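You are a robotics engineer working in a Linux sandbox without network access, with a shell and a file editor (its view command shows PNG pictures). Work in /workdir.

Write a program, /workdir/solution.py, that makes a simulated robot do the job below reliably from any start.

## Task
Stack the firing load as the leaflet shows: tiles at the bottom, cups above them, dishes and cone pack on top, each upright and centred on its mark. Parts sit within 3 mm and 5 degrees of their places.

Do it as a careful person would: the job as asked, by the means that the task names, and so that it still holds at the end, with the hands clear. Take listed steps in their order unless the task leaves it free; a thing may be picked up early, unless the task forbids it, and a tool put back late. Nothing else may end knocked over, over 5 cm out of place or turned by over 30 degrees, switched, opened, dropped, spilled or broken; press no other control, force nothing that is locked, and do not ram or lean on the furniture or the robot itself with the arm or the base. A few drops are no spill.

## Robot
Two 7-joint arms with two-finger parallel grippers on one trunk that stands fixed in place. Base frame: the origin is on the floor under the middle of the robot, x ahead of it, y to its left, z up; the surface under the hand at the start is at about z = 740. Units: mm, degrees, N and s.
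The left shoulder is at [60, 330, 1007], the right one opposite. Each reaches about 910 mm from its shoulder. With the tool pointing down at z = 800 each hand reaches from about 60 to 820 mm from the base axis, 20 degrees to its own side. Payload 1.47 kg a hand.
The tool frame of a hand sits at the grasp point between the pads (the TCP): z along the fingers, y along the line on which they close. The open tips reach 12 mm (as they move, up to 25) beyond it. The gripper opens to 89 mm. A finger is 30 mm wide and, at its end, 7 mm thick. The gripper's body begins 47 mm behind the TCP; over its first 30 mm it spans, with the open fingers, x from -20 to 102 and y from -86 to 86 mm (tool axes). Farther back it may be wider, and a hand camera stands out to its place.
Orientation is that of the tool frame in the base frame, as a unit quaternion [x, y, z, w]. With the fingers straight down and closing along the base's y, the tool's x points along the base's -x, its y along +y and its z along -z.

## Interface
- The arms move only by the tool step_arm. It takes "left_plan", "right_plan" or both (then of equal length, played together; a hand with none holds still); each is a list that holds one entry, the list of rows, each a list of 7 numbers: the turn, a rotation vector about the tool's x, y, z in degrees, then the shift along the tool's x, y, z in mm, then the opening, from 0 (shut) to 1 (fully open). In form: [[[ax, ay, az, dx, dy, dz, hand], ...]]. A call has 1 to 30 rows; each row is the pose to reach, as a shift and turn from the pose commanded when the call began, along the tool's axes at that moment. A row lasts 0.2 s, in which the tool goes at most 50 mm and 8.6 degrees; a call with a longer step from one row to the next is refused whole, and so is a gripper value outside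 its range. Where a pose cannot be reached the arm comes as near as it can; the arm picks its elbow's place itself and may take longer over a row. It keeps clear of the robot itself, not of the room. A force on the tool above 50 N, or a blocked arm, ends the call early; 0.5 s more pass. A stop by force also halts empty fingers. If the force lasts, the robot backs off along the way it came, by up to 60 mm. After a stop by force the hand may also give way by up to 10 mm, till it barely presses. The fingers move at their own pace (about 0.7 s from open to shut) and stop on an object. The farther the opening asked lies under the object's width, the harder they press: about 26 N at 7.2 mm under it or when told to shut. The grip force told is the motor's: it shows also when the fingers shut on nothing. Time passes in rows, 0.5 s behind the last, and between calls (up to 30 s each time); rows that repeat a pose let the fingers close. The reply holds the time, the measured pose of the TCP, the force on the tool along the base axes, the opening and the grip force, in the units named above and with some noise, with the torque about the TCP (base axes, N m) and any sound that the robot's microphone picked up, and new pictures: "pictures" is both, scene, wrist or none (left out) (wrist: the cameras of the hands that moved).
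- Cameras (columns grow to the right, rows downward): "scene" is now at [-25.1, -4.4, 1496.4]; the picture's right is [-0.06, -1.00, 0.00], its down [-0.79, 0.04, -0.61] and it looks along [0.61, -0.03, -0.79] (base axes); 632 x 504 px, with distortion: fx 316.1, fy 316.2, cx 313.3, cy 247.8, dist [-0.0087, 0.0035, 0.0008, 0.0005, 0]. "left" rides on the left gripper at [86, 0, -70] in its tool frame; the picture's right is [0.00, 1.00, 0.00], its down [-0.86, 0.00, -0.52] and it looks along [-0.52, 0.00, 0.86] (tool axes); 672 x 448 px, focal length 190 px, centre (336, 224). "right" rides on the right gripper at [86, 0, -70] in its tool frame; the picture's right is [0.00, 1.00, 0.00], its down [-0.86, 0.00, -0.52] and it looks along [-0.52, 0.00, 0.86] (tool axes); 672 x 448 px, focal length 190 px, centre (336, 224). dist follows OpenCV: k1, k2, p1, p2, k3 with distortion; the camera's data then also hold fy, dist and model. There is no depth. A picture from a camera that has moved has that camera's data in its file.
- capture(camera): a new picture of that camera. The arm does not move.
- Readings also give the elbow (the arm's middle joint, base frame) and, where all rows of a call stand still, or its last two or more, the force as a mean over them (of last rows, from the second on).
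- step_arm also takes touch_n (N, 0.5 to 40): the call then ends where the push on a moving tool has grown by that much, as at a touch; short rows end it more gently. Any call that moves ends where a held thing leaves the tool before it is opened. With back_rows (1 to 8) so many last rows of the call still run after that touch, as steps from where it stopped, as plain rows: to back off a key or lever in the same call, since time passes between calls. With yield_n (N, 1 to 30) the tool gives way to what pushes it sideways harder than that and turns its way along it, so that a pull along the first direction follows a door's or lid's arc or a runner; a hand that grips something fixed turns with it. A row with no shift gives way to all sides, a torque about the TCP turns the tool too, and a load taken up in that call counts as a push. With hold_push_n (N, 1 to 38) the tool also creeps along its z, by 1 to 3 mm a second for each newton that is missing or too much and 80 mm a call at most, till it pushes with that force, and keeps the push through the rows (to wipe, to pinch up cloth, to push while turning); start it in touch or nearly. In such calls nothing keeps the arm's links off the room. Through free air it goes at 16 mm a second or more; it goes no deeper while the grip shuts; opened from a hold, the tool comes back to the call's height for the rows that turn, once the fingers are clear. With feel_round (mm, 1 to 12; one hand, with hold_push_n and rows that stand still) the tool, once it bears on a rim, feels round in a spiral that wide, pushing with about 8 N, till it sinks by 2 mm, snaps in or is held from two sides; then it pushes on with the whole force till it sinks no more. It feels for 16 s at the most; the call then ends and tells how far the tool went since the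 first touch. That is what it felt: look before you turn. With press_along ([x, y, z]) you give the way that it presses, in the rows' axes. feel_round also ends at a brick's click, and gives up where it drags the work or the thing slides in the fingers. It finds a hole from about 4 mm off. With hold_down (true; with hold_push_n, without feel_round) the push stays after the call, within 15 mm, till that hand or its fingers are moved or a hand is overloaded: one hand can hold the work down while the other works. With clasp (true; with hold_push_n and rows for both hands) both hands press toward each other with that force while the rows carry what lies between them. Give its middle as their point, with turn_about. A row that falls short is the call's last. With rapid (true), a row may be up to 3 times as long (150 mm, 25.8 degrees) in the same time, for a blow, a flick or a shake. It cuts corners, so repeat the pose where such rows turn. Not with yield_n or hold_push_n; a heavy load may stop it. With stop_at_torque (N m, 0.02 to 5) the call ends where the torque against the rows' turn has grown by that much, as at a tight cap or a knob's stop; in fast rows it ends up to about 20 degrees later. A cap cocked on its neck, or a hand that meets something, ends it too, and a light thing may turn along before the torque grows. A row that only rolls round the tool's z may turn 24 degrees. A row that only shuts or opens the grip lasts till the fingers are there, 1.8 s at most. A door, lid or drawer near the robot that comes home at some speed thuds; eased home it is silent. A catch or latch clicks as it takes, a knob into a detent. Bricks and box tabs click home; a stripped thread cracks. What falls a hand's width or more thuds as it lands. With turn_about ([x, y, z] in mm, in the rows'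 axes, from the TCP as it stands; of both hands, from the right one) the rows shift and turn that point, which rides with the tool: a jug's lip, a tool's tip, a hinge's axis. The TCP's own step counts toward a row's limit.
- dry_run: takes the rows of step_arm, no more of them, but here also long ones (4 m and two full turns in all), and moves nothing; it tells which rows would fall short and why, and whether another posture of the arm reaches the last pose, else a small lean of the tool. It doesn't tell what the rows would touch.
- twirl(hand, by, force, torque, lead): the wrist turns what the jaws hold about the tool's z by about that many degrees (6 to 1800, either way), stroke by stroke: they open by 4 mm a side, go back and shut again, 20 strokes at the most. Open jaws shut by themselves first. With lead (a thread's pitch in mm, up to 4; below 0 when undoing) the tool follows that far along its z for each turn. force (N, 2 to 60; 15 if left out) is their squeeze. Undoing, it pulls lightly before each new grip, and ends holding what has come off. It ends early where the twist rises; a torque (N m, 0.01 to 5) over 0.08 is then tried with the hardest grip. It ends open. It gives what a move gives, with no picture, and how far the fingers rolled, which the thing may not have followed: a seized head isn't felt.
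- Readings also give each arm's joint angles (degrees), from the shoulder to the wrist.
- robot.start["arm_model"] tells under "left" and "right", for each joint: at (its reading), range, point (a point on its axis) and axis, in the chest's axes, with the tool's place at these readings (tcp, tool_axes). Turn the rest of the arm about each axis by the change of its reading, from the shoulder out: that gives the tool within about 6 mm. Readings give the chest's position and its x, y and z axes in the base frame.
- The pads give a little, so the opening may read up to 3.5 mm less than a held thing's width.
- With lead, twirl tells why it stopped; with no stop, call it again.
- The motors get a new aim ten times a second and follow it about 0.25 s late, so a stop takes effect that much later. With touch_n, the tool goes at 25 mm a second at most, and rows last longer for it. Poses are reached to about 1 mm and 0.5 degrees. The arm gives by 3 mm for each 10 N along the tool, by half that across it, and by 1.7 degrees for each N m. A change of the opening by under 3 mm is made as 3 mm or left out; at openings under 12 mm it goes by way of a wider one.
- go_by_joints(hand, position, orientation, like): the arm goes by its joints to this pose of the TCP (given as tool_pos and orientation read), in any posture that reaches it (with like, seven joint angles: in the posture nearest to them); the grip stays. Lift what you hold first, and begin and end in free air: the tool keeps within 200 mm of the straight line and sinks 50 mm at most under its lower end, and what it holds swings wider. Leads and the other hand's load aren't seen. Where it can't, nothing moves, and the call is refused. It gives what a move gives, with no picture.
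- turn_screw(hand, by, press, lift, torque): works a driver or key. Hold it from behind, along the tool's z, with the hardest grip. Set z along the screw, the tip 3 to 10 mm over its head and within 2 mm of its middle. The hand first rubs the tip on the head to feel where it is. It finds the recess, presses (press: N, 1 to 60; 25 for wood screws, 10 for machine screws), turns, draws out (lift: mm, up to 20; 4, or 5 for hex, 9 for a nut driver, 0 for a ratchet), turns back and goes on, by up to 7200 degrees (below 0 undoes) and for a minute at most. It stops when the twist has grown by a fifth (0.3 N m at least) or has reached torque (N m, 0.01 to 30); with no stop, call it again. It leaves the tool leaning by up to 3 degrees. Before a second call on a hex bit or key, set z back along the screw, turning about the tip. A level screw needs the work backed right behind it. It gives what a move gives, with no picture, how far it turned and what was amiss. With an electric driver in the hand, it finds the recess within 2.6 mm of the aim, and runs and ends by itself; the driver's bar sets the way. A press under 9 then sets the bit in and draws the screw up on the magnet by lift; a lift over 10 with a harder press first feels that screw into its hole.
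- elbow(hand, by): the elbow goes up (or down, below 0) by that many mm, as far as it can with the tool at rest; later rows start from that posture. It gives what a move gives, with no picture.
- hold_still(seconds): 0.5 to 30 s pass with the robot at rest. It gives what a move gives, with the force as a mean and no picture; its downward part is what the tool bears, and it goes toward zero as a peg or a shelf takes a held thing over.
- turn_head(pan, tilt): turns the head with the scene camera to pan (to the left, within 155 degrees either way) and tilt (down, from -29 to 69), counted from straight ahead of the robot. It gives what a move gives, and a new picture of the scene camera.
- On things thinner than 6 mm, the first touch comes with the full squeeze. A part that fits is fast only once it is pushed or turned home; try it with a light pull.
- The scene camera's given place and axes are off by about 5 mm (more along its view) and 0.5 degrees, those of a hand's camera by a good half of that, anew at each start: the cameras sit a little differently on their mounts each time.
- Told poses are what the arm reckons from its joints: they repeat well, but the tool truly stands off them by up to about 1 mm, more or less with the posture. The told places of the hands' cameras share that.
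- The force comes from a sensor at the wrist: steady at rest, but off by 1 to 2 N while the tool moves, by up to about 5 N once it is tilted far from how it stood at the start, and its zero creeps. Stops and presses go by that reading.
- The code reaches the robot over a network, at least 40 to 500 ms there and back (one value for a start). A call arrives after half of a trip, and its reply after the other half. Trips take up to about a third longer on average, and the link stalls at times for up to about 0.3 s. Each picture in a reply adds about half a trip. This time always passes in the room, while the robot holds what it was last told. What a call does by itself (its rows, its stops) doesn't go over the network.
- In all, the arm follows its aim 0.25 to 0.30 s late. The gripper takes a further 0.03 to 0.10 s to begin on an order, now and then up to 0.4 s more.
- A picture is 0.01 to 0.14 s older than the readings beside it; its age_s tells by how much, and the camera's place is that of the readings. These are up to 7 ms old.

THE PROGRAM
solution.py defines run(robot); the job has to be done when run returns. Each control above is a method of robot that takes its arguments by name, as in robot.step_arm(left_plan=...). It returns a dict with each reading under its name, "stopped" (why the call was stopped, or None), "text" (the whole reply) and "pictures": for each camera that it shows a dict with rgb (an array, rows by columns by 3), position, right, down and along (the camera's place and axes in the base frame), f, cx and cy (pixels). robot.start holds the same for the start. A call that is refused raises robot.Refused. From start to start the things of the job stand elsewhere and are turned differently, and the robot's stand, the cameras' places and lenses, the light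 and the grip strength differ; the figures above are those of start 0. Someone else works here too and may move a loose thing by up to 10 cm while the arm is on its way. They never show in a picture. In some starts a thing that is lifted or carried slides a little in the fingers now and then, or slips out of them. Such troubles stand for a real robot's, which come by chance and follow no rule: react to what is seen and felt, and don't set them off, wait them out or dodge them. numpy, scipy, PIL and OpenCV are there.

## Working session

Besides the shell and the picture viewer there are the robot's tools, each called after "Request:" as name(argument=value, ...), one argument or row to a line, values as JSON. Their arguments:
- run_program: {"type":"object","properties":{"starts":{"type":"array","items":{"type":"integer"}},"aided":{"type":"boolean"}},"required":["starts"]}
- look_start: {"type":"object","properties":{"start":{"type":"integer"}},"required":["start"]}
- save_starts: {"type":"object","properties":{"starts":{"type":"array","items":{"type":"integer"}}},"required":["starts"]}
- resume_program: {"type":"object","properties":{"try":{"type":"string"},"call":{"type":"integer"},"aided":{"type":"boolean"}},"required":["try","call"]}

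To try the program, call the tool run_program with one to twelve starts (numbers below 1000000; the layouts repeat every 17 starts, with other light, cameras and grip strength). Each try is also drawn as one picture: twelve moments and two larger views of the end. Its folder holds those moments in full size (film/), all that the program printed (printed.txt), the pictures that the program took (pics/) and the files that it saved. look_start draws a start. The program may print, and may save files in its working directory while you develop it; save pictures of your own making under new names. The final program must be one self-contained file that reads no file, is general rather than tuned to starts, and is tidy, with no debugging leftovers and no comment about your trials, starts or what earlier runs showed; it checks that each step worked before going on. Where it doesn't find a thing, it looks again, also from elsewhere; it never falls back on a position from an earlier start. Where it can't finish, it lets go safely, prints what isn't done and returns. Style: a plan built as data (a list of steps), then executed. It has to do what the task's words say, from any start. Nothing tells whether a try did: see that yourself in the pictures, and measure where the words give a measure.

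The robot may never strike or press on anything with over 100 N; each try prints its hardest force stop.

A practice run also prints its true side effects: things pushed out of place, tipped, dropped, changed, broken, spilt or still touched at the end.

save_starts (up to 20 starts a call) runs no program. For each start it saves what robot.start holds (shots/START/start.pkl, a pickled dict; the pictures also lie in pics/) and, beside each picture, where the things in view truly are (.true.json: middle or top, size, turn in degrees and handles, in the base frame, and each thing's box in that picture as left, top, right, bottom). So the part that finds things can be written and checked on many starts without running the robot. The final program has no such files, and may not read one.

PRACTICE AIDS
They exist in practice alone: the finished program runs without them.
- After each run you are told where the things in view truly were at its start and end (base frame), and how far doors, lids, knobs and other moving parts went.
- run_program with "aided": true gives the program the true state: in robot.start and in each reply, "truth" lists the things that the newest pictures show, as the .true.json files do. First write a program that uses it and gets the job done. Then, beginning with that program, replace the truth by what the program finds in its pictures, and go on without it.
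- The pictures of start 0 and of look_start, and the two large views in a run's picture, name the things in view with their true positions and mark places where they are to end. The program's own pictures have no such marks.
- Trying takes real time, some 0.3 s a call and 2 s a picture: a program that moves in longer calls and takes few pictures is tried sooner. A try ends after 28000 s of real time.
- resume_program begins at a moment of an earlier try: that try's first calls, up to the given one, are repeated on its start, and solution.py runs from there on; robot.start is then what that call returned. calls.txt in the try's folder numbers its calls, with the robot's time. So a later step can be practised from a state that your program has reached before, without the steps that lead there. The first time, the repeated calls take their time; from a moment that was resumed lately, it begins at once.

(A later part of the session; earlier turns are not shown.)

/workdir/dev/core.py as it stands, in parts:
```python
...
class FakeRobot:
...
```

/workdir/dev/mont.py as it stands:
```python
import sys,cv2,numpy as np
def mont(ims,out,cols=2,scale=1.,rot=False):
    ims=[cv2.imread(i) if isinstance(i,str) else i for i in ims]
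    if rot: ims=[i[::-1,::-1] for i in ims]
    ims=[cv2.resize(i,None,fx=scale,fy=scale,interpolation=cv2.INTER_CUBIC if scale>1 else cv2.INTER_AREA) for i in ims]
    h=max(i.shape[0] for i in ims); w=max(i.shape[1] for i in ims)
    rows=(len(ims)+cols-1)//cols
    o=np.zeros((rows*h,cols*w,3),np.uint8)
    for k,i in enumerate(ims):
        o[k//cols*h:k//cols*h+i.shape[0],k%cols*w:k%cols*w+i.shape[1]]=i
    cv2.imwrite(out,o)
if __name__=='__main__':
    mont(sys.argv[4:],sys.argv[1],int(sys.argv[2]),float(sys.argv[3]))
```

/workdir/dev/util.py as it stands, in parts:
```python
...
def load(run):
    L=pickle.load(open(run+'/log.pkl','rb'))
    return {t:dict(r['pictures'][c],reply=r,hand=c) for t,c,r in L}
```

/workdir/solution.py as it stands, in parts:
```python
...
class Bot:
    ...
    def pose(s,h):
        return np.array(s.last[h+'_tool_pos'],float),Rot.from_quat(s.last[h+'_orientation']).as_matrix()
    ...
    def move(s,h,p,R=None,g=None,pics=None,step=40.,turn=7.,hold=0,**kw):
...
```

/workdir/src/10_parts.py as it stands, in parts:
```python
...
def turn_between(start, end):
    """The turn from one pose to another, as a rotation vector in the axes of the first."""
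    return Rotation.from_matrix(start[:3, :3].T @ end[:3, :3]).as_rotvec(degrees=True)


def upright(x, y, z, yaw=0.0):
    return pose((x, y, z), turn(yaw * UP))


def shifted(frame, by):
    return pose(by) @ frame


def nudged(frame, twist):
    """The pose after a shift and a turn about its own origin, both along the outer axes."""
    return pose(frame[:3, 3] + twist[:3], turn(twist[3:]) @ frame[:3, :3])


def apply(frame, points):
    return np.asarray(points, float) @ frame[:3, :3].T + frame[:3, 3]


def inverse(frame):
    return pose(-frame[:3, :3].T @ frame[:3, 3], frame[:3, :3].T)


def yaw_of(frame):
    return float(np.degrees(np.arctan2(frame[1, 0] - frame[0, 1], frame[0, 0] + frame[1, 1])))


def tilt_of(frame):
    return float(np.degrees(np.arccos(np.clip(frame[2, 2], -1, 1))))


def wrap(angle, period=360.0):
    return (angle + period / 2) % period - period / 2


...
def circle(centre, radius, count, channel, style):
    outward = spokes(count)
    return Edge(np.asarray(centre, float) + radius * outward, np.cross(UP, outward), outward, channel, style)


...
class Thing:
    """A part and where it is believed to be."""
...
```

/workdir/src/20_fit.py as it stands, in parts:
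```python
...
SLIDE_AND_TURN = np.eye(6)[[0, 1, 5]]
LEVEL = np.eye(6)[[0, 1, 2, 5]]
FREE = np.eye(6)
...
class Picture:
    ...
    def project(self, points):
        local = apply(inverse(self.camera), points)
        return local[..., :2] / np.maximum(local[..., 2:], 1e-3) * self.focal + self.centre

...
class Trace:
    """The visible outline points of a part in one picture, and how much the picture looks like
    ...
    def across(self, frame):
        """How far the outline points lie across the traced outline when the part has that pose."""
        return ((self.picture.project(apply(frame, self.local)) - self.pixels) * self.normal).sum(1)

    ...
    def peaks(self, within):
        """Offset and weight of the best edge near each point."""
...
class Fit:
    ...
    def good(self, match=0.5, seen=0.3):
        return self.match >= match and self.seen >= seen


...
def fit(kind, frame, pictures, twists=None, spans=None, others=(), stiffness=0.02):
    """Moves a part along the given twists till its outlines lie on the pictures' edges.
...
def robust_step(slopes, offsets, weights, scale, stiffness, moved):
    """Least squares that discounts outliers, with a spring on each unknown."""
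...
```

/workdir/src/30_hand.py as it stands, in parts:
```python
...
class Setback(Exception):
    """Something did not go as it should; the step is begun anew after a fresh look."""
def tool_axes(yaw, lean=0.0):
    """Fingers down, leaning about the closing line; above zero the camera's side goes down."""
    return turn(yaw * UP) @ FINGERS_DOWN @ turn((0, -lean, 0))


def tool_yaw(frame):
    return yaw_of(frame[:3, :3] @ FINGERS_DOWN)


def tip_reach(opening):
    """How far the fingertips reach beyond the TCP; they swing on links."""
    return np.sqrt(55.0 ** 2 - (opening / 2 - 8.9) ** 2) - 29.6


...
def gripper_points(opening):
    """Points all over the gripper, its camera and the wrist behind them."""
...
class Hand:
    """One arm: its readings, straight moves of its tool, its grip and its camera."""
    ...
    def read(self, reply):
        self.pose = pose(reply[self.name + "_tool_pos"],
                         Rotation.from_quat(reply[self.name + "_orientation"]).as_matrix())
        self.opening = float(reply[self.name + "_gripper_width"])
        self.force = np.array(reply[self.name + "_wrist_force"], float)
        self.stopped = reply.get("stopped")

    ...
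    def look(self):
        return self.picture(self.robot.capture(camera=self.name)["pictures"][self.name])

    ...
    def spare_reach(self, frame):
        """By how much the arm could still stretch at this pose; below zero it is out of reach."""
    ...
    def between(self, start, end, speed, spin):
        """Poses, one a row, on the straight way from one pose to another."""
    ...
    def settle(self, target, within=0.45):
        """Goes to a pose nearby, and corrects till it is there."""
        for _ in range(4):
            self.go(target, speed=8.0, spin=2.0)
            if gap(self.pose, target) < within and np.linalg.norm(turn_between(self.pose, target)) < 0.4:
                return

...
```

```bash
cd /workdir; cat >> src/20_fit.py <<'E'
def calibrate(pictures, shelves, things, table_z):
    """Finds how the cameras truly sit on the hands, and the table's height, from the shelves as
    seen in many poses.  Moves the mounts and the things, and returns the height."""
    mounts = list({id(p.mount): p.mount for p in pictures}.values())
    first_shelf, first_picture = 1 + 6 * len(mounts), 1 + 6 * len(mounts) + 3 * len(shelves)
    spread = [0.7] + [4.0, 4.0, 4.0, 0.5, 0.5, 0.5] * len(mounts) + [20.0] * 3 * len(shelves) + [0.3] * 3 * len(pictures)
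    stiffness = 0.6 / np.square(spread)
    moved = np.zeros(len(spread))
    for span, within in ((10.0, None), (6.0, None), (4.0, 2.0), (3.0, 1.5), (3.0, 1.0), (3.0, 1.0)):
        rows, offsets, weights = [], [], []
        for p, picture in enumerate(pictures):
            m = next(i for i, mount in enumerate(mounts) if mount is picture.mount)
            for s, shelf in enumerate(shelves):
                others = [t for t in things if t is not shelf]
                frame = shelf.pose
                if within is None:
                    alone = fit(shelf.kind, frame, [picture], LEVEL[[0, 1, 3, 2]], (span, span, 2.0), others)
                    if not alone.good(0.6, 0.4):
                        continue
                    frame = alone.pose
                trace = Trace(picture, shelf.kind, frame, others, 4.0)
                if len(trace.local) < 0.3 * trace.total:
                    continue
                offset, weight = trace.peaks(within or 1.0)
                if np.mean((np.abs(offset) < 2.0) * weight) < 0.35:
                    continue
                here = trace.across(shelf.pose)
                slopes = trace.slopes(shelf.pose, FREE)
                row = np.zeros((len(offset), len(spread)))
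                row[:, 0] = slopes[:, 2]
                for i in range(6):
                    picture.mount[i] += 0.01
                    row[:, 1 + 6 * m + i] = (trace.across(shelf.pose) - here) / 0.01
                    picture.mount[i] -= 0.01
                row[:, first_shelf + 3 * s:first_shelf + 3 * s + 3] = slopes[:, [0, 1, 5]]
                row[:, first_picture + 3 * p:first_picture + 3 * p + 3] = slopes[:, :3]
                rows.append(row)
                offsets.append(offset - here)
                weights.append(weight)
        if not rows:
            break
        step = robust_step(np.vstack(rows), np.concatenate(offsets), np.concatenate(weights),
                           (within or 6.0) / 2, stiffness, moved)
        moved[:first_picture] += step[:first_picture]
        table_z += step[0]
        for m, mount in enumerate(mounts):
            mount += step[1 + 6 * m:7 + 6 * m]
        for thing in things:
            thing.pose = shifted(thing.pose, step[0] * UP)
        for s, shelf in enumerate(shelves):
            shelf.pose = nudged(shelf.pose, step[first_shelf + 3 * s:first_shelf + 3 * s + 3] @ SLIDE_AND_TURN)
    note("calibrated", table_z, *mounts, len(rows), step[first_picture:].std())  # DBG
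    return table_z


E
cat > src/50_plan.py <<'E'
# ------------------------------------------------------------------------------------------
# Choosing grips and ways that are in reach and clear of everything
# ------------------------------------------------------------------------------------------

MARGINS = (13.0, 9.0, 6.0, 4.0, 2.0)
HOVER = 22.0          # of the fingertips over a part, before they go down round it
LEANS = (0.0, -8.0, 8.0, -14.0, 14.0, -20.0, 20.0, -25.0, 25.0, -30.0, 30.0)


class Relief:
    """How high everything on the table stands, grown by a margin to all sides."""

    def __init__(self, table, without=()):
        self.table = table
        self.things = [t for t in table.things if t not in without]
        self.grown = {}

    def heights(self, margin):
        if margin not in self.grown:
            size = 2 * int(margin / CELL) + 1
            heights = cv2.dilate(self.table.bulk, np.ones((size, size), np.uint8)) + np.float32(self.table.z)
            solids = []
            for thing in self.things:
                for solid in thing.kind.solids:
                    corners = apply(thing.pose, solid.corners(margin))
                    flat = isinstance(thing.kind, Shelf) and tilt_of(thing.pose) < 5
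                    solids.append((corners[:, 2].max() - (margin if flat else 0.0), corners))
            for top, corners in solids:
                cover = np.zeros(heights.shape, np.uint8)
                cv2.fillConvexPoly(cover, cv2.convexHull(np.round(to_cells(corners)).astype(np.int32)), 1)
                heights[(cover > 0) & (heights < top)] = top
            self.grown[margin] = heights
        return self.grown[margin]

    def lift_needed(self, points, margin):
        cells = np.round(to_cells(points)).astype(int)
        heights = self.heights(margin)
        below = heights[np.clip(cells[:, 1], 0, heights.shape[0] - 1), np.clip(cells[:, 0], 0, heights.shape[1] - 1)]
        return float((below - points[:, 2]).max())

    def clearance(self, points):
        return next((margin for margin in MARGINS if self.lift_needed(points, margin) < 0), 0.0)


def grip_pose(kind, frame, yaw, lean):
    """The tool's pose when it holds a part that stands there."""
    axes = tool_axes(yaw, lean)
    tip_z = kind.tip_height + 15.0 * abs(np.sin(np.radians(lean)))
    middle = (kind.tip_height + min(kind.solids[0].high, kind.tip_height + 30.0)) / 2
    tip = middle * UP + axes[:, 2] * (middle - tip_z) / np.cos(np.radians(lean))
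    return pose(frame[:3, 3] + tip - tip_reach(kind.grip_width) * axes[:, 2], axes)


def hover_height(kind):
    return max(kind.height - kind.tip_height + HOVER, 45.0)


def pose_cost(hand, tool, rise, points, relief):
    """How awkward a pose of the tool is; infinite where it can't be used."""
    spare = min(hand.spare_reach(tool), hand.spare_reach(shifted(tool, rise * UP)))
    if spare < 5.0:
        return np.inf
    clearance = relief.clearance(apply(tool, points))
    if not clearance:
        return np.inf
    roll = hand.roll(tool)[1]
    near_stop = max(0.0, 15.0 - roll) + max(0.0, roll - 290.0) / 2
    return 0.12 * max(0.0, 30.0 - spare) + 14.0 / clearance - 14.0 / MARGINS[0] + 0.06 * near_stop + roll / 900.0


@dataclass
class Route:
    """How one hand takes a part and sets it down: yaws of the tool, and its lean throughout."""
    cost: float
    hand: Hand
    lean: float
    pick_yaw: float
    place_yaw: float


def best_route(hands, kind, source, target, relief):
    points = gripper_points(kind.grip_width + 2 * kind.room)
    best = Route(np.inf, hands[0], 0.0, 0.0, 0.0)
    turns = kind.grip_turns or np.arange(0.0, 360.0, 15.0)
    for lean in (lean for lean in LEANS if abs(lean) <= kind.max_lean):
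        lean_cost = abs(lean) * 2.5 / kind.max_lean
        if lean_cost >= best.cost:
            break
        for hand in hands:
            picks, places = ([pose_cost(hand, grip_pose(kind, frame, yaw_of(frame) + by, lean), rise, points, relief)
                              for by in turns] for frame, rise in ((source, hover_height(kind)), (target, 30.0)))
            for i, pick in enumerate(picks):
                for j, place in enumerate(places):
                    if kind.symmetry and wrap(turns[i] - turns[j], kind.symmetry):
                        continue
                    pick_yaw, place_yaw = yaw_of(source) + turns[i], yaw_of(target) + turns[j]
                    cost = lean_cost + pick + place + abs(wrap(pick_yaw - place_yaw)) / 600.0
                    if cost < best.cost:
                        best = Route(cost, hand, lean, pick_yaw, place_yaw)
    return best


def way(hand, target, relief):
    """Poses that take the tool, and what it holds, over everything between it and the target."""
    points = gripper_points(max(hand.opening, hand.asked))
    if hand.held:
        points = np.vstack([points] + [apply(hand.in_hand, outline_points(s)) for s in hand.held.kind.solids])
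    start = hand.aim
    frames = [start] + hand.between(start, target, 12.0, 5.0)
    lifts = np.array([max(0.0, relief.lift_needed(apply(frame, points), MARGINS[0]) + 5.0) for frame in frames])
    lifts = maximum_filter1d(lifts, 3)
    lifts = np.minimum(np.maximum.accumulate(lifts), np.maximum.accumulate(lifts[::-1])[::-1])
    lifts = np.array([(lifts - 6.0 * np.abs(np.arange(len(lifts)) - i)).max() for i in range(len(lifts))])
    frames = [shifted(frame, lift * UP) for frame, lift in zip(frames, lifts)]
    return frames[:-1:2] + [frames[-1], target]


def outline_points(solid):
    if solid.half_y is None:
        return solid.corners()
    axes = [np.linspace(-half, half, int(half / 10) + 2) for half in (solid.half_x, solid.half_y)]
    return np.stack(np.meshgrid(*axes, (solid.low, solid.high)), -1).reshape(-1, 3)


E
cat > src/40_find.py <<'E'
# ------------------------------------------------------------------------------------------
# Finding the parts on the table
# ------------------------------------------------------------------------------------------

CELL = 2.0
MAP_CORNER = np.array([200.0, -720.0])
MAP_SIZE = (420, 720)       # cells along x and y


def to_cells(points):
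    return (points[..., :2] - MAP_CORNER) / CELL


class Table:
    def __init__(self):
        self.z = 740.0
        self.things = []
        self.bulk = np.zeros(MAP_SIZE[::-1], np.float32)

    def others(self, *things):
        return [t for t in self.things if t not in things]


E
cat > src/60_job.py <<'E'
# ------------------------------------------------------------------------------------------
# The job
# ------------------------------------------------------------------------------------------

@dataclass(frozen=True)
class Step:
    """Put a part of this kind on the uppermost shelf, at this spot in the shelf's axes."""
    kind: Kind
    spot: tuple
    words: str


PLAN = [
    Step(TILE, RINGS[0], "the first tile on the bottom shelf"),
    Step(TILE, RINGS[1], "the second tile on the bottom shelf"),
    Step(SHORT_PROP, PEGS[0], "the first short prop on its peg"),
    Step(SHORT_PROP, PEGS[1], "the second short prop on its peg"),
    Step(SHORT_PROP, PEGS[2], "the third short prop on its peg"),
    Step(SHELF, (0.0, 0.0), "the middle shelf on the short props"),
    Step(CUP, RINGS[0], "the first cup on the middle shelf"),
    Step(CUP, RINGS[1], "the second cup on the middle shelf"),
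    Step(TALL_PROP, PEGS[0], "the first tall prop on its spigot"),
    Step(TALL_PROP, PEGS[1], "the second tall prop on its spigot"),
    Step(TALL_PROP, PEGS[2], "the third tall prop on its spigot"),
    Step(SHELF, (0.0, 0.0), "the top shelf on the tall props"),
    Step(CONES, RECTANGLE, "the cone pack on the top shelf"),
    Step(DISH, RINGS[0], "the first dish on the top shelf"),
    Step(DISH, RINGS[1], "the second dish on the top shelf"),
]

# Poses of the left tool (x, y, height over the table, yaw, lean); the right one's are mirrored.
PARKED = (400.0, 440.0, 290.0, 30.0, 0.0)
VIEWS = ((500.0, 380.0, 230.0, 20.0, 0.0), (600.0, 330.0, 210.0, 90.0, 0.0), (600.0, 260.0, 200.0, 180.0, -20.0),
         (560.0, 150.0, 200.0, 265.0, 0.0), (540.0, 40.0, 190.0, 110.0, -15.0), (580.0, 60.0, 190.0, 0.0, 20.0))
ATTEMPTS = 6


class Job:
    def __init__(self, robot):
        self.robot = robot
        self.hands = [Hand(robot, "left"), Hand(robot, "right")]
        self.table = Table()
        self.shelves = []       # of the stack, from the bottom
        self.props = []         # on the uppermost shelf

    # Moving about

    def station(self, hand, x, y, height, yaw, lean):
        return pose((x, hand.side * y, self.table.z + height), tool_axes(hand.side * yaw, lean))

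    def travel(self, hand, target):
        hand.go(*way(hand, target, Relief(self.table, [hand.held])))

    def park(self, hand):
        parked = self.station(hand, *PARKED)
        if gap(hand.pose, parked) > 5:
            self.travel(hand, parked)

    def make_room(self, hand):
        for other in self.hands:
            if other is not hand:
                self.park(other)

    # Looking round

    def look_round(self, views):
        pictures = []
        for hand in self.hands:
            self.make_room(hand)
            for view in views:
                self.travel(hand, self.station(hand, *view))
                pictures.append(hand.look())
        return pictures

    def prepare(self):
        pictures = self.look_round(VIEWS)
        self.table.things = truth_things(self.robot)  # DBG
        shelves = [t for t in self.table.things if isinstance(t.kind, Shelf)]
        self.table.z = calibrate(pictures, shelves, self.table.things, self.table.z)
        base = next(t for t in shelves if t.kind is BASE)
        base.stacked = True
        self.shelves = [base]

    def measure(self, thing, pictures, span, match=0.5):
        """Brings a standing thing's pose up to date; False if it isn't about there."""
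        found = fit(thing.kind, thing.pose, pictures, spans=(span, span, span / 2), others=self.table.others(thing))
        note("measure", thing.kind.name, found.pose[:3, 3], yaw_of(found.pose), "moved", found.pose[:3, 3] - thing.pose[:3, 3], found.match, found.seen)  # DBG
        snap(thing.kind, found.pose, pictures, self.table.others(thing))  # DBG
        if found.good(match, 0.2):
            thing.pose = found.pose
        return found.good(match, 0.2)

    def measure_stack(self, pictures):
        """Measures the uppermost shelf, and takes what stands on it along."""
        shelf = self.shelves[-1]
        before = shelf.pose
        if not self.measure(shelf, pictures, 4.0):
            raise Setback("the stack is not where it was")
        for thing in self.table.others(shelf):
            if thing.stacked:
                thing.pose = shelf.pose @ inverse(before) @ thing.pose

    # One part from here to there

    def place_of(self, step):
        shelf = self.shelves[-1]
        height = shelf.kind.height + (self.props[0].kind.shoulder if step.kind is SHELF else 0.0)
        return shelf.pose @ pose((*step.spot, height))

    def choose(self, step):
        target = self.place_of(step)
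        options = [(best_route(self.hands, t.kind, t.pose, target, Relief(self.table, [t])), t)
                   for t in self.table.things if t.kind is step.kind and not t.stacked]
        return min(options, key=lambda option: option[0].cost)

    def pick(self, thing, route):
        hand, kind = route.hand, thing.kind
        against = route.pick_yaw - yaw_of(thing.pose)

        def grip():
            return grip_pose(kind, thing.pose, yaw_of(thing.pose) + against, route.lean)

        self.make_room(hand)
        hand.asked = kind.grip_width + 2 * kind.room
        self.travel(hand, shifted(grip(), hover_height(kind) * UP))
        if not self.measure(thing, [hand.look()], 8.0):
            raise Setback(f"the {kind.name} is not where it was")
        hand.go(shifted(grip(), (hover_height(kind) - HOVER / 2) * UP), speed=12.0)
        if not hand.move(grip(), speed=5.0, touch_n=4.0):
            raise Setback(f"the fingers met something on the way down to the {kind.name}")
        if not self.measure(thing, [hand.look()], 4.0):
            raise Setback(f"the {kind.name} is not between the fingers")
        if gap(hand.pose, grip()) > 1.2:
            hand.settle(grip(), 0.8)
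        hand.grip(0.0)
        note("gripped", hand.opening, hand.force, inverse(hand.pose)[:3] @ thing.pose[:, 3])  # DBG
        if abs(hand.opening - kind.grip_width) > 4.0:
            raise Setback(f"the fingers did not close on the {kind.name} as they should")
        self.measure(thing, [hand.look()], 2.0)
        hand.held, hand.in_hand = thing, inverse(hand.pose) @ thing.pose
        note("in hand", hand.in_hand[:3, 3])  # DBG

    def check_hold(self, hand, picture):
        thing = hand.held
        axes = hand.pose[:3, :3]
        twists = np.array([[*axes[:, 0], 0, 0, 0], [*axes[:, 2], 0, 0, 0], [0, 0, 0, *axes[:, 1]]])
        found = fit(thing.kind, hand.pose @ hand.in_hand, [picture], twists, (6.0, 6.0, 8.0))
        now = inverse(hand.pose) @ found.pose
        note("hold", thing.kind.name, now[:3, 3] - hand.in_hand[:3, 3], turn_between(hand.in_hand, now), found.match, found.seen, hand.opening)  # DBG
        snap(thing.kind, found.pose, [picture])  # DBG
        thing.pose = hand.pose @ hand.in_hand

    def tool_for(self, hand, target, yaw):
        """The tool's pose, about that yaw, at which what it holds stands at the target."""
        period = hand.held.kind.symmetry
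        tool = target @ inverse(hand.in_hand)
        by = wrap(yaw - tool_yaw(tool))
        if period:
            by = period * round(by / period)
        return target @ upright(0, 0, 0, by) @ inverse(hand.in_hand)

    def carry_out(self, step):
        route, thing = self.choose(step)
        hand, kind = route.hand, thing.kind
        note("=====", step.words, hand.name, route.cost, route.lean, route.pick_yaw, route.place_yaw)  # DBG
        if not np.isfinite(route.cost):
            raise Setback("no route")
        self.pick(thing, route)
        hand.go(shifted(hand.aim, 15.0 * UP), speed=8.0)

        def tool(height):
            return shifted(self.tool_for(hand, self.place_of(step), route.place_yaw), height * UP)

        engage = 15.0 if kind is SHELF else PEG_HEIGHT if isinstance(kind, Prop) else 0.0
        self.travel(hand, tool(engage + 20.0))
        picture = hand.look()
        self.check_hold(hand, picture)
        if kind is not SHELF:
            self.measure_stack([picture])
        hand.settle(tool(engage + 3.0))
        picture = hand.look()
        self.check_hold(hand, picture)
        if kind is not SHELF:
            self.measure_stack([picture])
        note("aligned", hand.pose[:3, 3] - tool(0)[:3, 3], hand.force)  # DBG
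        hand.move(shifted(hand.aim, -(engage + 6.0) * UP), speed=1.2, touch_n=3.0)
        note("down", hand.pose[:3, 3] - tool(0)[:3, 3], hand.force)  # DBG
        thing.pose = self.place_of(step)
        hand.grip(kind.grip_width + 2 * kind.room)
        hand.held = None
        hand.go(shifted(hand.aim, hover_height(kind) * UP), speed=12.0)
        picture = hand.look()
        target = thing.pose
        self.measure(thing, [picture], 4.0)
        thing.stacked = True
        if kind is SHELF:
            self.shelves.append(thing)
            self.props = []
        elif isinstance(kind, Prop):
            self.props.append(thing)


def run(robot):
    job = Job(robot)
    job.prepare()
    for step in PLAN:
        job.carry_out(step)
    for hand in job.hands:
        job.park(hand)
E
cat > dev/dbg.py <<'E'


# ---- development aids
import pickle as _pk
_LOG=[]; _SNAPS=[]
np.set_printoptions(precision=2,suppress=True,linewidth=200)
def note(*a):
    print(*[('%.2f'%x if isinstance(x,(float,np.floating)) else x) for x in a],flush=True)
def snap(kind,frame,pictures,others=()):
    pic=pictures[-1]; size=260
    u,v=pic.project(apply(frame,[0,0,kind.height/2]))
    half=min(260,int(max(20,1.3*np.abs(pic.project(apply(frame,np.vstack([s.corners() for s in kind.solids])))-(u,v)).max())))
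    s=size/(2*half); u0,v0=u-half,v-half
    im=cv2.warpAffine(np.ascontiguousarray(pic.rgb[:,:,::-1]),np.array([[s,0,-u0*s],[0,s,-v0*s]]),(size,size),flags=cv2.INTER_CUBIC)
    t=Trace(pic,kind,frame,others,3.)
    if len(t.local):
        off,w=t.peaks(1.)
        for p,o,ww in zip(t.pixels,off,w):
            q=np.clip((p-(u0,v0))*s,-999,999)
            cv2.circle(im,(int(q[0]*16),int(q[1]*16)),14,(0,255,0) if abs(o)<.9 and ww>.3 else (0,0,255),-1,cv2.LINE_AA,4)
    im=np.ascontiguousarray(im[::-1,::-1]); _SNAPS.append(im)
    cv2.putText(im,'%d p%s'%(len(_SNAPS)-1,getattr(pic,'index','')),(2,14),0,.5,(0,255,255),1)
    print('   snap',len(_SNAPS)-1,'pic',getattr(pic,'index',''))
_KINDS={'bottom kiln shelf':BASE,'slotted kiln shelf':SHELF,'short kiln prop':SHORT_PROP,'tall kiln prop':TALL_PROP,'unfired pink tile':TILE,'unfired teal cup':CUP,'unfired yellow dish':DISH,'cone pack':CONES}
def truth_things(robot):
    return [Thing(_KINDS[t['name']],upright(t['centre'][0],t['centre'][1],740,t['yaw'] if _KINDS[t['name']].symmetry else 0)) for t in robot.start['truth']]
_look=Hand.look
def _logged_look(self):
    p=_look(self); p.index=len(_LOG)
    _LOG.append(dict(hand=self.name,tool=self.pose.copy(),opening=self.opening,told=p.told,focal=p.focal,mount=self.mount.copy(),
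        png=cv2.imencode('.png',p.rgb)[1],held=self.held.kind.name if self.held else None,in_hand=self.in_hand,
        things=[(t.kind.name,t.pose.copy(),t.stacked) for t in _JOB[0].table.things],z=_JOB[0].table.z))
    return p
Hand.look=_logged_look
_JOB=[]
_init=Job.__init__
def _job_init(self,robot):
    _JOB.append(self); _init(self,robot)
Job.__init__=_job_init
_run=run
def run(robot):
    import traceback,time
    t0=time.process_time()
    try: _run(robot)
    except Exception: print(traceback.format_exc())
    finally:
        print('cpu',round(time.process_time()-t0),'pictures',len(_LOG))
        _pk.dump(dict(log=_LOG,snaps=[cv2.imencode('.jpg',s)[1] for s in _SNAPS]),open('log.pkl','wb'))
E
cat > dev/build.py <<'E'
import glob,sys
src=''.join(open(f).read() for f in sorted(glob.glob('/workdir/src/*.py')))
if 'final' in sys.argv:
    src=''.join(l for l in src.splitlines(True) if not l.rstrip().endswith('# DBG'))
else:
    src+=open('/workdir/dev/dbg.py').read()
    for a in sys.argv[1:]: src+='\n'+open(a).read()
open('/workdir/solution.py','w').write(src)
compile(src,'solution.py','exec')
print(len(src.splitlines()),'lines')
E
cat >> dev/core.py <<'E'
np.set_printoptions(precision=2,suppress=True,linewidth=200)
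def note(*a): print(*[('%.2f'%x if isinstance(x,(float,np.floating)) else x) for x in a],flush=True)
def snap(*a,**k): pass
BYNAME={k.name:k for k in KIT}
def load_log(run):
    d=pickle.load(open(run+'/log.pkl','rb')); r=FakeRobot(pickle.load(open('/workdir/shots/0/start.pkl','rb')))
    H={h:Hand(r,h) for h in('left','right')}; out=[]
    for i,e in enumerate(d['log']):
        h=H[e['hand']]; h.pose,h.opening=e['tool'],e['opening']; T=e['told']
        p=h.picture(dict(rgb=cv2.imdecode(e['png'],1),f=e['focal'][0],cx=336,cy=224,position=T[:3,3],right=T[:3,0],down=T[:3,1],along=T[:3,2]))
        p.entry=e; p.index=i; p.things=[Thing(BYNAME[n],P,s) for n,P,s in e['things']]; out.append(p); h.mount[:]=e['mount']
    return out,H
E
cat > dev/snaps.py <<'E'
import sys,pickle,cv2; sys.path.insert(0,'/workdir/dev')
from mont import mont
d=pickle.load(open(sys.argv[1]+'/log.pkl','rb'))
ims=[]
for a in sys.argv[2:]:
    if a[0]=='p': ims.append(cv2.imdecode(d['log'][int(a[1:])]['png'],1)[::-1,::-1,::-1])
    elif '-' in a: ims+=[cv2.imdecode(s,1) for s in d['snaps'][int(a.split('-')[0]):int(a.split('-')[1])+1]]
    else: ims.append(cv2.imdecode(d['snaps'][int(a)],1))
mont(ims,'/workdir/dev/a.png',min(len(ims),2 if sys.argv[2][0]=='p' else 6),1)
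E
python3 dev/build.py
```

```text
1144 lines
```

Request:
run_program(
  starts=[0],
  aided=true,
)

```text
start 0: the program ran to its end; ended at 313 s after 169 calls; force stops 0; side effects: none; picture: runs/007_start0/film.png
truly, at the start (base frame, mm): bottom kiln shelf middle [638.0, -74.0, 750.0], turned 88.0 degrees; unfired pink tile middle [497.0, -259.0, 744.0], turned 92.0 degrees; unfired pink tile middle [548.0, -435.0, 744.0], turned -68.0 degrees; short kiln prop middle [639.0, 164.0, 761.0], turned 167.0 degrees; short kiln prop middle [487.0, 87.0, 761.0], turned -170.0 degrees; short kiln prop middle [421.0, 86.0, 761.0], turned -56.0 degrees; slotted kiln shelf middle [631.0, 293.0, 745.0], turned -11.0 degrees; unfired teal cup middle [516.0, -89.0, 762.0], turned -83.0 degrees; unfired teal cup middle [566.0, -257.0, 762.0], turned 107.0 degrees; tall kiln prop middle [386.0, 172.0, 776.0], turned -58.0 degrees; tall kiln prop middle [452.0, 358.0, 776.0], turned 141.0 degrees; tall kiln prop middle [568.0, 134.0, 776.0], turned -58.0 degrees; slotted kiln shelf middle [778.0, -327.0, 745.0], turned -5.0 degrees; unfired yellow dish middle [557.0, -341.0, 750.0], turned -26.0 degrees; unfired yellow dish middle [660.0, -467.0, 750.0], turned -46.0 degrees; cone pack middle [516.0, 17.0, 758.0], turned 1.0 degrees
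truly, at the end (base frame, mm): bottom kiln shelf middle [638.0, -74.0, 750.0], turned 88.0 degrees; unfired pink tile middle [641.0, -15.0, 758.0], turned 88.0 degrees; unfired pink tile middle [635.0, -134.0, 758.0], turned -2.0 degrees; short kiln prop middle [692.0, -75.0, 775.0], turned -179.0 degrees; short kiln prop middle [581.0, -149.0, 775.0], turned -172.0 degrees; short kiln prop middle [586.0, 6.0, 775.0], turned -58.0 degrees; slotted kiln shelf middle [631.0, 293.0, 745.0], turned -11.0 degrees; unfired teal cup middle [635.0, -133.0, 812.0], turned -84.0 degrees; unfired teal cup middle [640.0, -14.0, 812.0], turned 105.0 degrees; tall kiln prop middle [386.0, 172.0, 776.0], turned -58.0 degrees; tall kiln prop middle [452.0, 358.0, 776.0], turned 141.0 degrees; tall kiln prop middle [568.0, 134.0, 776.0], turned -58.0 degrees; slotted kiln shelf middle [638.0, -74.0, 785.0], turned 88.0 degrees; unfired yellow dish middle [557.0, -341.0, 750.0], turned -26.0 degrees; unfired yellow dish middle [660.0, -467.0, 750.0], turned -46.0 degrees; cone pack middle [516.0, 17.0, 758.0], turned 1.0 degrees
0.83 0.60 44.80
   snap 51 pic 52
measure slotted shelf [638.22 -74.17 781.74] 88.02 moved [-0.16 -0.09  0.  ] 0.71 0.77
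   snap 52 pic 52
aligned [0.03 0.51 2.8 ] [-0.3  0.2 -0.3]
down [ 0.43  0.61 -2.  ] [ 0.1 -0.2  1.6]
measure cup [ 634.3  -132.45  791.74] 88.02 moved [-1.88  0.69  0.  ] 0.86 0.83
   snap 53 pic 53
===== the second cup on the middle shelf right 0.11 0.00 330.00 328.02
measure cup [ 567.7  -257.37  739.74] 0.00 moved [ 1.7  -0.37  0.  ] 0.99 0.83
   snap 54 pic 54
measure cup [ 567.93 -257.45  739.74] 0.00 moved [ 0.23 -0.08  0.  ] 0.75 0.82
   snap 55 pic 55
gripped 43.90 [0.1 0.3 0.3] [-0.58 -0.09 41.86]
measure cup [ 568.09 -257.48  739.74] 0.00 moved [ 0.16 -0.03  0.  ] 0.70 0.58
   snap 56 pic 56
in hand [-0.73 -0.04 41.86]
hold cup [ 3.5   0.   -2.71] [ 0.56  0.97 -0.  ] 0.89 0.58 43.90
   snap 57 pic 57
measure slotted shelf [638.65 -73.56 781.74] 88.08 moved [0.43 0.61 0.  ] 0.98 0.62
   snap 58 pic 57
hold cup [ 5.38  0.   -3.46] [ 1.05  1.81 -0.  ] 0.75 0.57 43.90
   snap 59 pic 58
measure slotted shelf [639.12 -73.43 781.74] 88.05 moved [0.47 0.12 0.  ] 0.88 0.57
   snap 60 pic 58
aligned [-0.45 -0.33  2.8 ] [-0.1  0.2 -0.4]
right stopped: stopped in row 6 (right hand): the force on the tool changed by as much as was asked; the commanded pose now lies on the row's line, as far along as the tool got [640.3 -14.5 831.3] [0.  0.5 0.3]
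down [-0.25 -0.53 -2.3 ] [0.  0.5 0.3]
measure cup [639.39 -13.53 791.74] 88.05 moved [-1.73  0.94  0.  ] 0.86 0.83
   snap 61 pic 59
===== the first tall prop on its spigot right 0.09 0.00 0.00 358.05
right fell short [ 95.7  -69.9    8.45   0.    -0.11 -12.06]
Traceback (most recent call last):
  File "solution.py", line 1140, in run
    try: _run(robot)
         ~~~~^^^^^^^
  File "solution.py", line 1094, in run
    job.carry_out(step)
    ~~~~~~~~~~~~~^^^^^^
  File "solution.py", line 1055, in carry_out
    self.pick(thing, route)
    ~~~~~~~~~^^^^^^^^^^^^^^
  File "solution.py", line 1012, in pick
    self.travel(hand, shifted(grip(), hover_height(kind) * UP))
    ~~~~~~~~~~~^^^^^^^^^^^^^^^^^^^^^^^^^^^^^^^^^^^^^^^^^^^^^^^^
  File "solution.py", line 939, in travel
    hand.go(*way(hand, target, Relief(self.table, [hand.held])))
    ~~~~~~~^^^^^^^^^^^^^^^^^^^^^^^^^^^^^^^^^^^^^^^^^^^^^^^^^^^^^
  File "solution.py", line 727, in go
    raise Setback(f"the {self.name} hand stopped on its way: {self.stopped}")
<run_path>.Setback: the right hand stopped on its way: it fell short

cpu 9 pictures 60
```

```bash
cd /workdir; grep -v "snap" $(ls -d runs/*_start0 | tail -1)/printed.txt | cut -c1-170 | head -90
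```

```text
calibrated 739.74 [-1.67  2.2   0.95 -0.2   0.15 -0.1 ] [-0.9   3.45  7.08  0.2  -0.1  -0.45] 26 0.29
===== the first tile on the bottom shelf right 0.20 0.00 -68.00 358.20
measure tile [ 548.85 -435.84  739.74] -67.90 moved [ 0.85 -0.84  0.  ] 0.98 1.00
measure tile [ 549.14 -436.44  739.74] -67.99 moved [ 0.29 -0.61  0.  ] 0.88 1.00
gripped 46.10 [ 0.1 -0.3  0.3] [-0.77  0.24 24.96]
measure tile [ 550.04 -436.39  739.74] -68.28 moved [0.9  0.05 0.  ] 0.84 0.80
in hand [-1.06  1.09 24.95]
hold tile [ 3.22 -0.   -3.24] [-0.    0.35 -0.  ] 0.45 0.81 46.10
measure bottom shelf [639.21 -73.93 739.74] 88.14 moved [0.61 0.22 0.  ] 0.93 0.77
hold tile [-1.65  0.    1.33] [ 0.01 -3.49  0.01] 0.47 0.80 46.10
measure bottom shelf [639.19 -73.99 739.74] 88.08 moved [-0.03 -0.06  0.  ] 0.85 0.70
aligned [ 0.07 -0.15  3.2 ] [ 0.2 -0.1 -0.1]
right stopped: stopped in row 6 (right hand): the force on the tool changed by as much as was asked; the commanded pose now lies on the row's line, as far along as the to
down [ 0.17 -0.05 -1.1 ] [0.3 0.2 1. ]
measure tile [ 635.93 -134.04  754.74] 88.13 moved [-1.28 -1.08  0.  ] 0.85 1.00
===== the second tile on the bottom shelf right 0.45 0.00 182.00 178.08
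measure tile [ 496.4  -260.36  739.74] 91.81 moved [-0.6  -1.36  0.  ] 0.99 1.00
measure tile [ 495.77 -260.58  739.74] 91.73 moved [-0.63 -0.22  0.  ] 0.89 0.98
gripped 46.10 [ 0.3 -0.5  3.3] [-1.1   0.44 25.26]
measure tile [ 495.98 -261.35  739.74] 91.79 moved [ 0.21 -0.77  0.  ] 0.89 0.79
in hand [-0.91  1.22 25.27]
hold tile [ 1.45  0.   -1.58] [ 0.77  0.   -0.  ] 0.79 0.81 46.10
measure bottom shelf [638.41 -75.09 739.74] 88.23 moved [-0.78 -1.1   0.  ] 0.96 0.53
hold tile [ 1.22  0.   -1.1 ] [ 0.98  0.   -0.  ] 0.87 0.81 46.10
measure bottom shelf [638.54 -75.26 739.74] 88.19 moved [ 0.14 -0.17  0.  ] 0.82 0.43
aligned [0.18 0.6  3.7 ] [ 0.3  0.2 -0.4]
right stopped: stopped in row 6 (right hand): the force on the tool changed by as much as was asked; the commanded pose now lies on the row's line, as far along as the to
down [ 0.08 -0.   -0.8 ] [0.3 0.  0.6]
measure tile [641.8  -15.82 754.74] 88.10 moved [1.39 0.46 0.  ] 0.82 1.00
===== the first short prop on its peg right 0.08 0.00 0.00 358.19
measure short prop [487.46  86.47 739.74] 0.00 moved [ 0.46 -0.53  0.  ] 0.85 0.95
measure short prop [488.23  86.54 739.74] 0.00 moved [0.77 0.06 0.  ] 0.69 0.93
gripped 23.60 [0.3 0.2 0.1] [-0.8   0.24 29.45]
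measure short prop [488.21  86.29 739.74] 0.00 moved [-0.02 -0.25  0.  ] 0.63 0.57
in hand [-0.79 -0.01 29.45]
hold short prop [ 2.54 -0.   -1.21] [ 0.    2.08 -0.  ] 0.48 0.57 23.60
measure bottom shelf [639.06 -74.26 739.74] 87.90 moved [0.52 1.   0.  ] 0.95 0.50
hold short prop [-0.08  0.    0.09] [ 0.    0.15 -0.  ] 0.62 0.57 23.60
measure bottom shelf [639.01 -73.96 739.74] 87.95 moved [-0.05  0.3   0.  ] 0.82 0.54
aligned [0.15 0.05 8.5 ] [ 0.  -0.3 -0.2]
right stopped: stopped in row 11 (right hand): the force on the tool changed by as much as was asked; the commanded pose now lies on the row's line, as far along as the t
down [ 0.45  0.35 -1.  ] [ 0.2 -0.3  0.4]
measure short prop [ 580.77 -149.57  754.74] 87.95 moved [-1.49  0.41  0.  ] 0.47 0.96
===== the second short prop on its peg left 0.07 0.00 0.00 357.95
measure short prop [420.49  86.31 739.74] 0.00 moved [-0.51  0.31  0.  ] 0.80 0.95
measure short prop [420.6   86.47 739.74] 0.00 moved [0.11 0.16 0.  ] 0.71 0.93
gripped 23.90 [0.3 0.2 0.4] [-0.5   0.13 29.56]
measure short prop [420.7   86.85 739.74] 0.00 moved [0.1  0.38 0.  ] 0.62 0.55
in hand [-0.6   0.5  29.56]
hold short prop [-0.07  0.    0.74] [-0.    0.49 -0.  ] 0.62 0.57 23.90
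measure bottom shelf [638.11 -73.23 739.74] 88.56 moved [-0.9   0.72  0.  ] 0.93 0.50
hold short prop [-0.6  -0.    1.01] [-0.    0.77 -0.  ] 0.67 0.57 23.90
measure bottom shelf [638.11 -73.41 739.74] 88.55 moved [-0.   -0.18  0.  ] 0.84 0.50
aligned [-0.27 -0.31  7.8 ] [0.3 0.2 0.1]
down [ 0.63  0.19 -1.  ] [-0.1  0.3  2.8]
measure short prop [585.89   6.63 754.74] 88.55 moved [-0.2  0.7  0. ] 0.35 0.95
===== the third short prop on its peg left 1.96 -20.00 90.00 103.55
measure short prop [638.81 163.82 739.74] 0.00 moved [-0.19 -0.18  0.  ] 0.90 1.00
measure short prop [638.59 163.84 739.74] 0.00 moved [-0.22  0.02  0.  ] 0.87 0.99
gripped 23.60 [0.5 0.8 0.2] [-5.43 -0.24 33.01]
measure short prop [638.49 163.47 739.74] 0.00 moved [-0.1  -0.37  0.  ] 0.66 0.63
in hand [-5.08 -0.15 33.13]
hold short prop [ 2.45  0.   -1.09] [-3.44 -0.   -0.  ] 0.49 0.58 23.60
measure bottom shelf [638.64 -73.66 739.74] 88.19 moved [ 0.53 -0.25  0.  ] 0.93 0.56
hold short prop [-1.3   0.    0.18] [1.56 0.   0.  ] 0.52 0.65 23.60
measure bottom shelf [638.81 -73.62 739.74] 88.21 moved [0.17 0.04 0.  ] 0.94 0.49
aligned [-0.34  0.21  6.9 ] [-0.2  0.5  0.4]
left stopped: stopped in row 11 (left hand): the force on the tool changed by as much as was asked; the commanded pose now lies on the row's line, as far along as the too
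down [ 0.46  0.11 -1.2 ] [0.1 0.4 0.8]
measure short prop [693.01 -75.18 754.74] 88.21 moved [0.22 0.13 0.  ] 0.55 1.00
===== the middle shelf on the short props right 1.97 -8.00 174.56 268.21
measure slotted shelf [ 777.99 -328.33  739.74] -5.53 moved [-0.81 -0.91  0.  ] 0.99 0.84
measure slotted shelf [ 777.81 -328.16  739.74] -5.58 moved [-0.18  0.17  0.  ] 0.60 0.77
gripped 23.90 [-0.3  0.5  0.5] [-0.72  0.25 29.04]
measure slotted shelf [ 777.78 -328.94  739.74] -5.59 moved [-0.03 -0.78  0.  ] 0.57 0.71
in hand [-0.68  1.03 29.05]
hold slotted shelf [-1.39  0.   -0.79] [-0.01  1.66 -0.01] 0.67 0.71 23.90
hold slotted shelf [-0.68 -0.   -0.87] [-0.01  1.65 -0.01] 0.67 0.71 23.90
aligned [-0.1  -0.22 18.4 ] [ 0.3  0.5 -4.2]
down [ 0.7  -0.62 -1.9 ] [ 0.8  0.  -1.5]
measure slotted shelf [639.11 -74.56 781.74] 88.08 moved [ 0.3  -0.94  0.  ] 0.95 0.84
===== the first cup on the middle shelf right 0.06 0.00 0.00 358.08
measure cup [517.32 -88.59 739.74] 0.00 moved [1.32 0.41 0.  ] 0.94 0.83
measure cup [517.68 -88.76 739.74] 0.00 moved [ 0.36 -0.17  0.  ] 0.78 0.83
gripped 44.80 [-0.2  0.1  0.3] [ 0.39 -0.34 41.66]
measure cup [517.82 -88.63 739.74] 0.00 moved [0.14 0.13 0.  ] 0.67 0.60
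in hand [ 0.25 -0.21 41.66]
hold cup [ 0.91 -0.   -0.84] [ 0.   -0.32 -0.  ] 0.72 0.60 44.80
measure slotted shelf [638.38 -74.08 781.74] 88.05 moved [-0.73  0.48  0.  ] 0.75 0.82
hold cup [ 1.55  0.   -1.5 ] [ 0.   -0.08 -0.  ] 0.83 0.60 44.80
```

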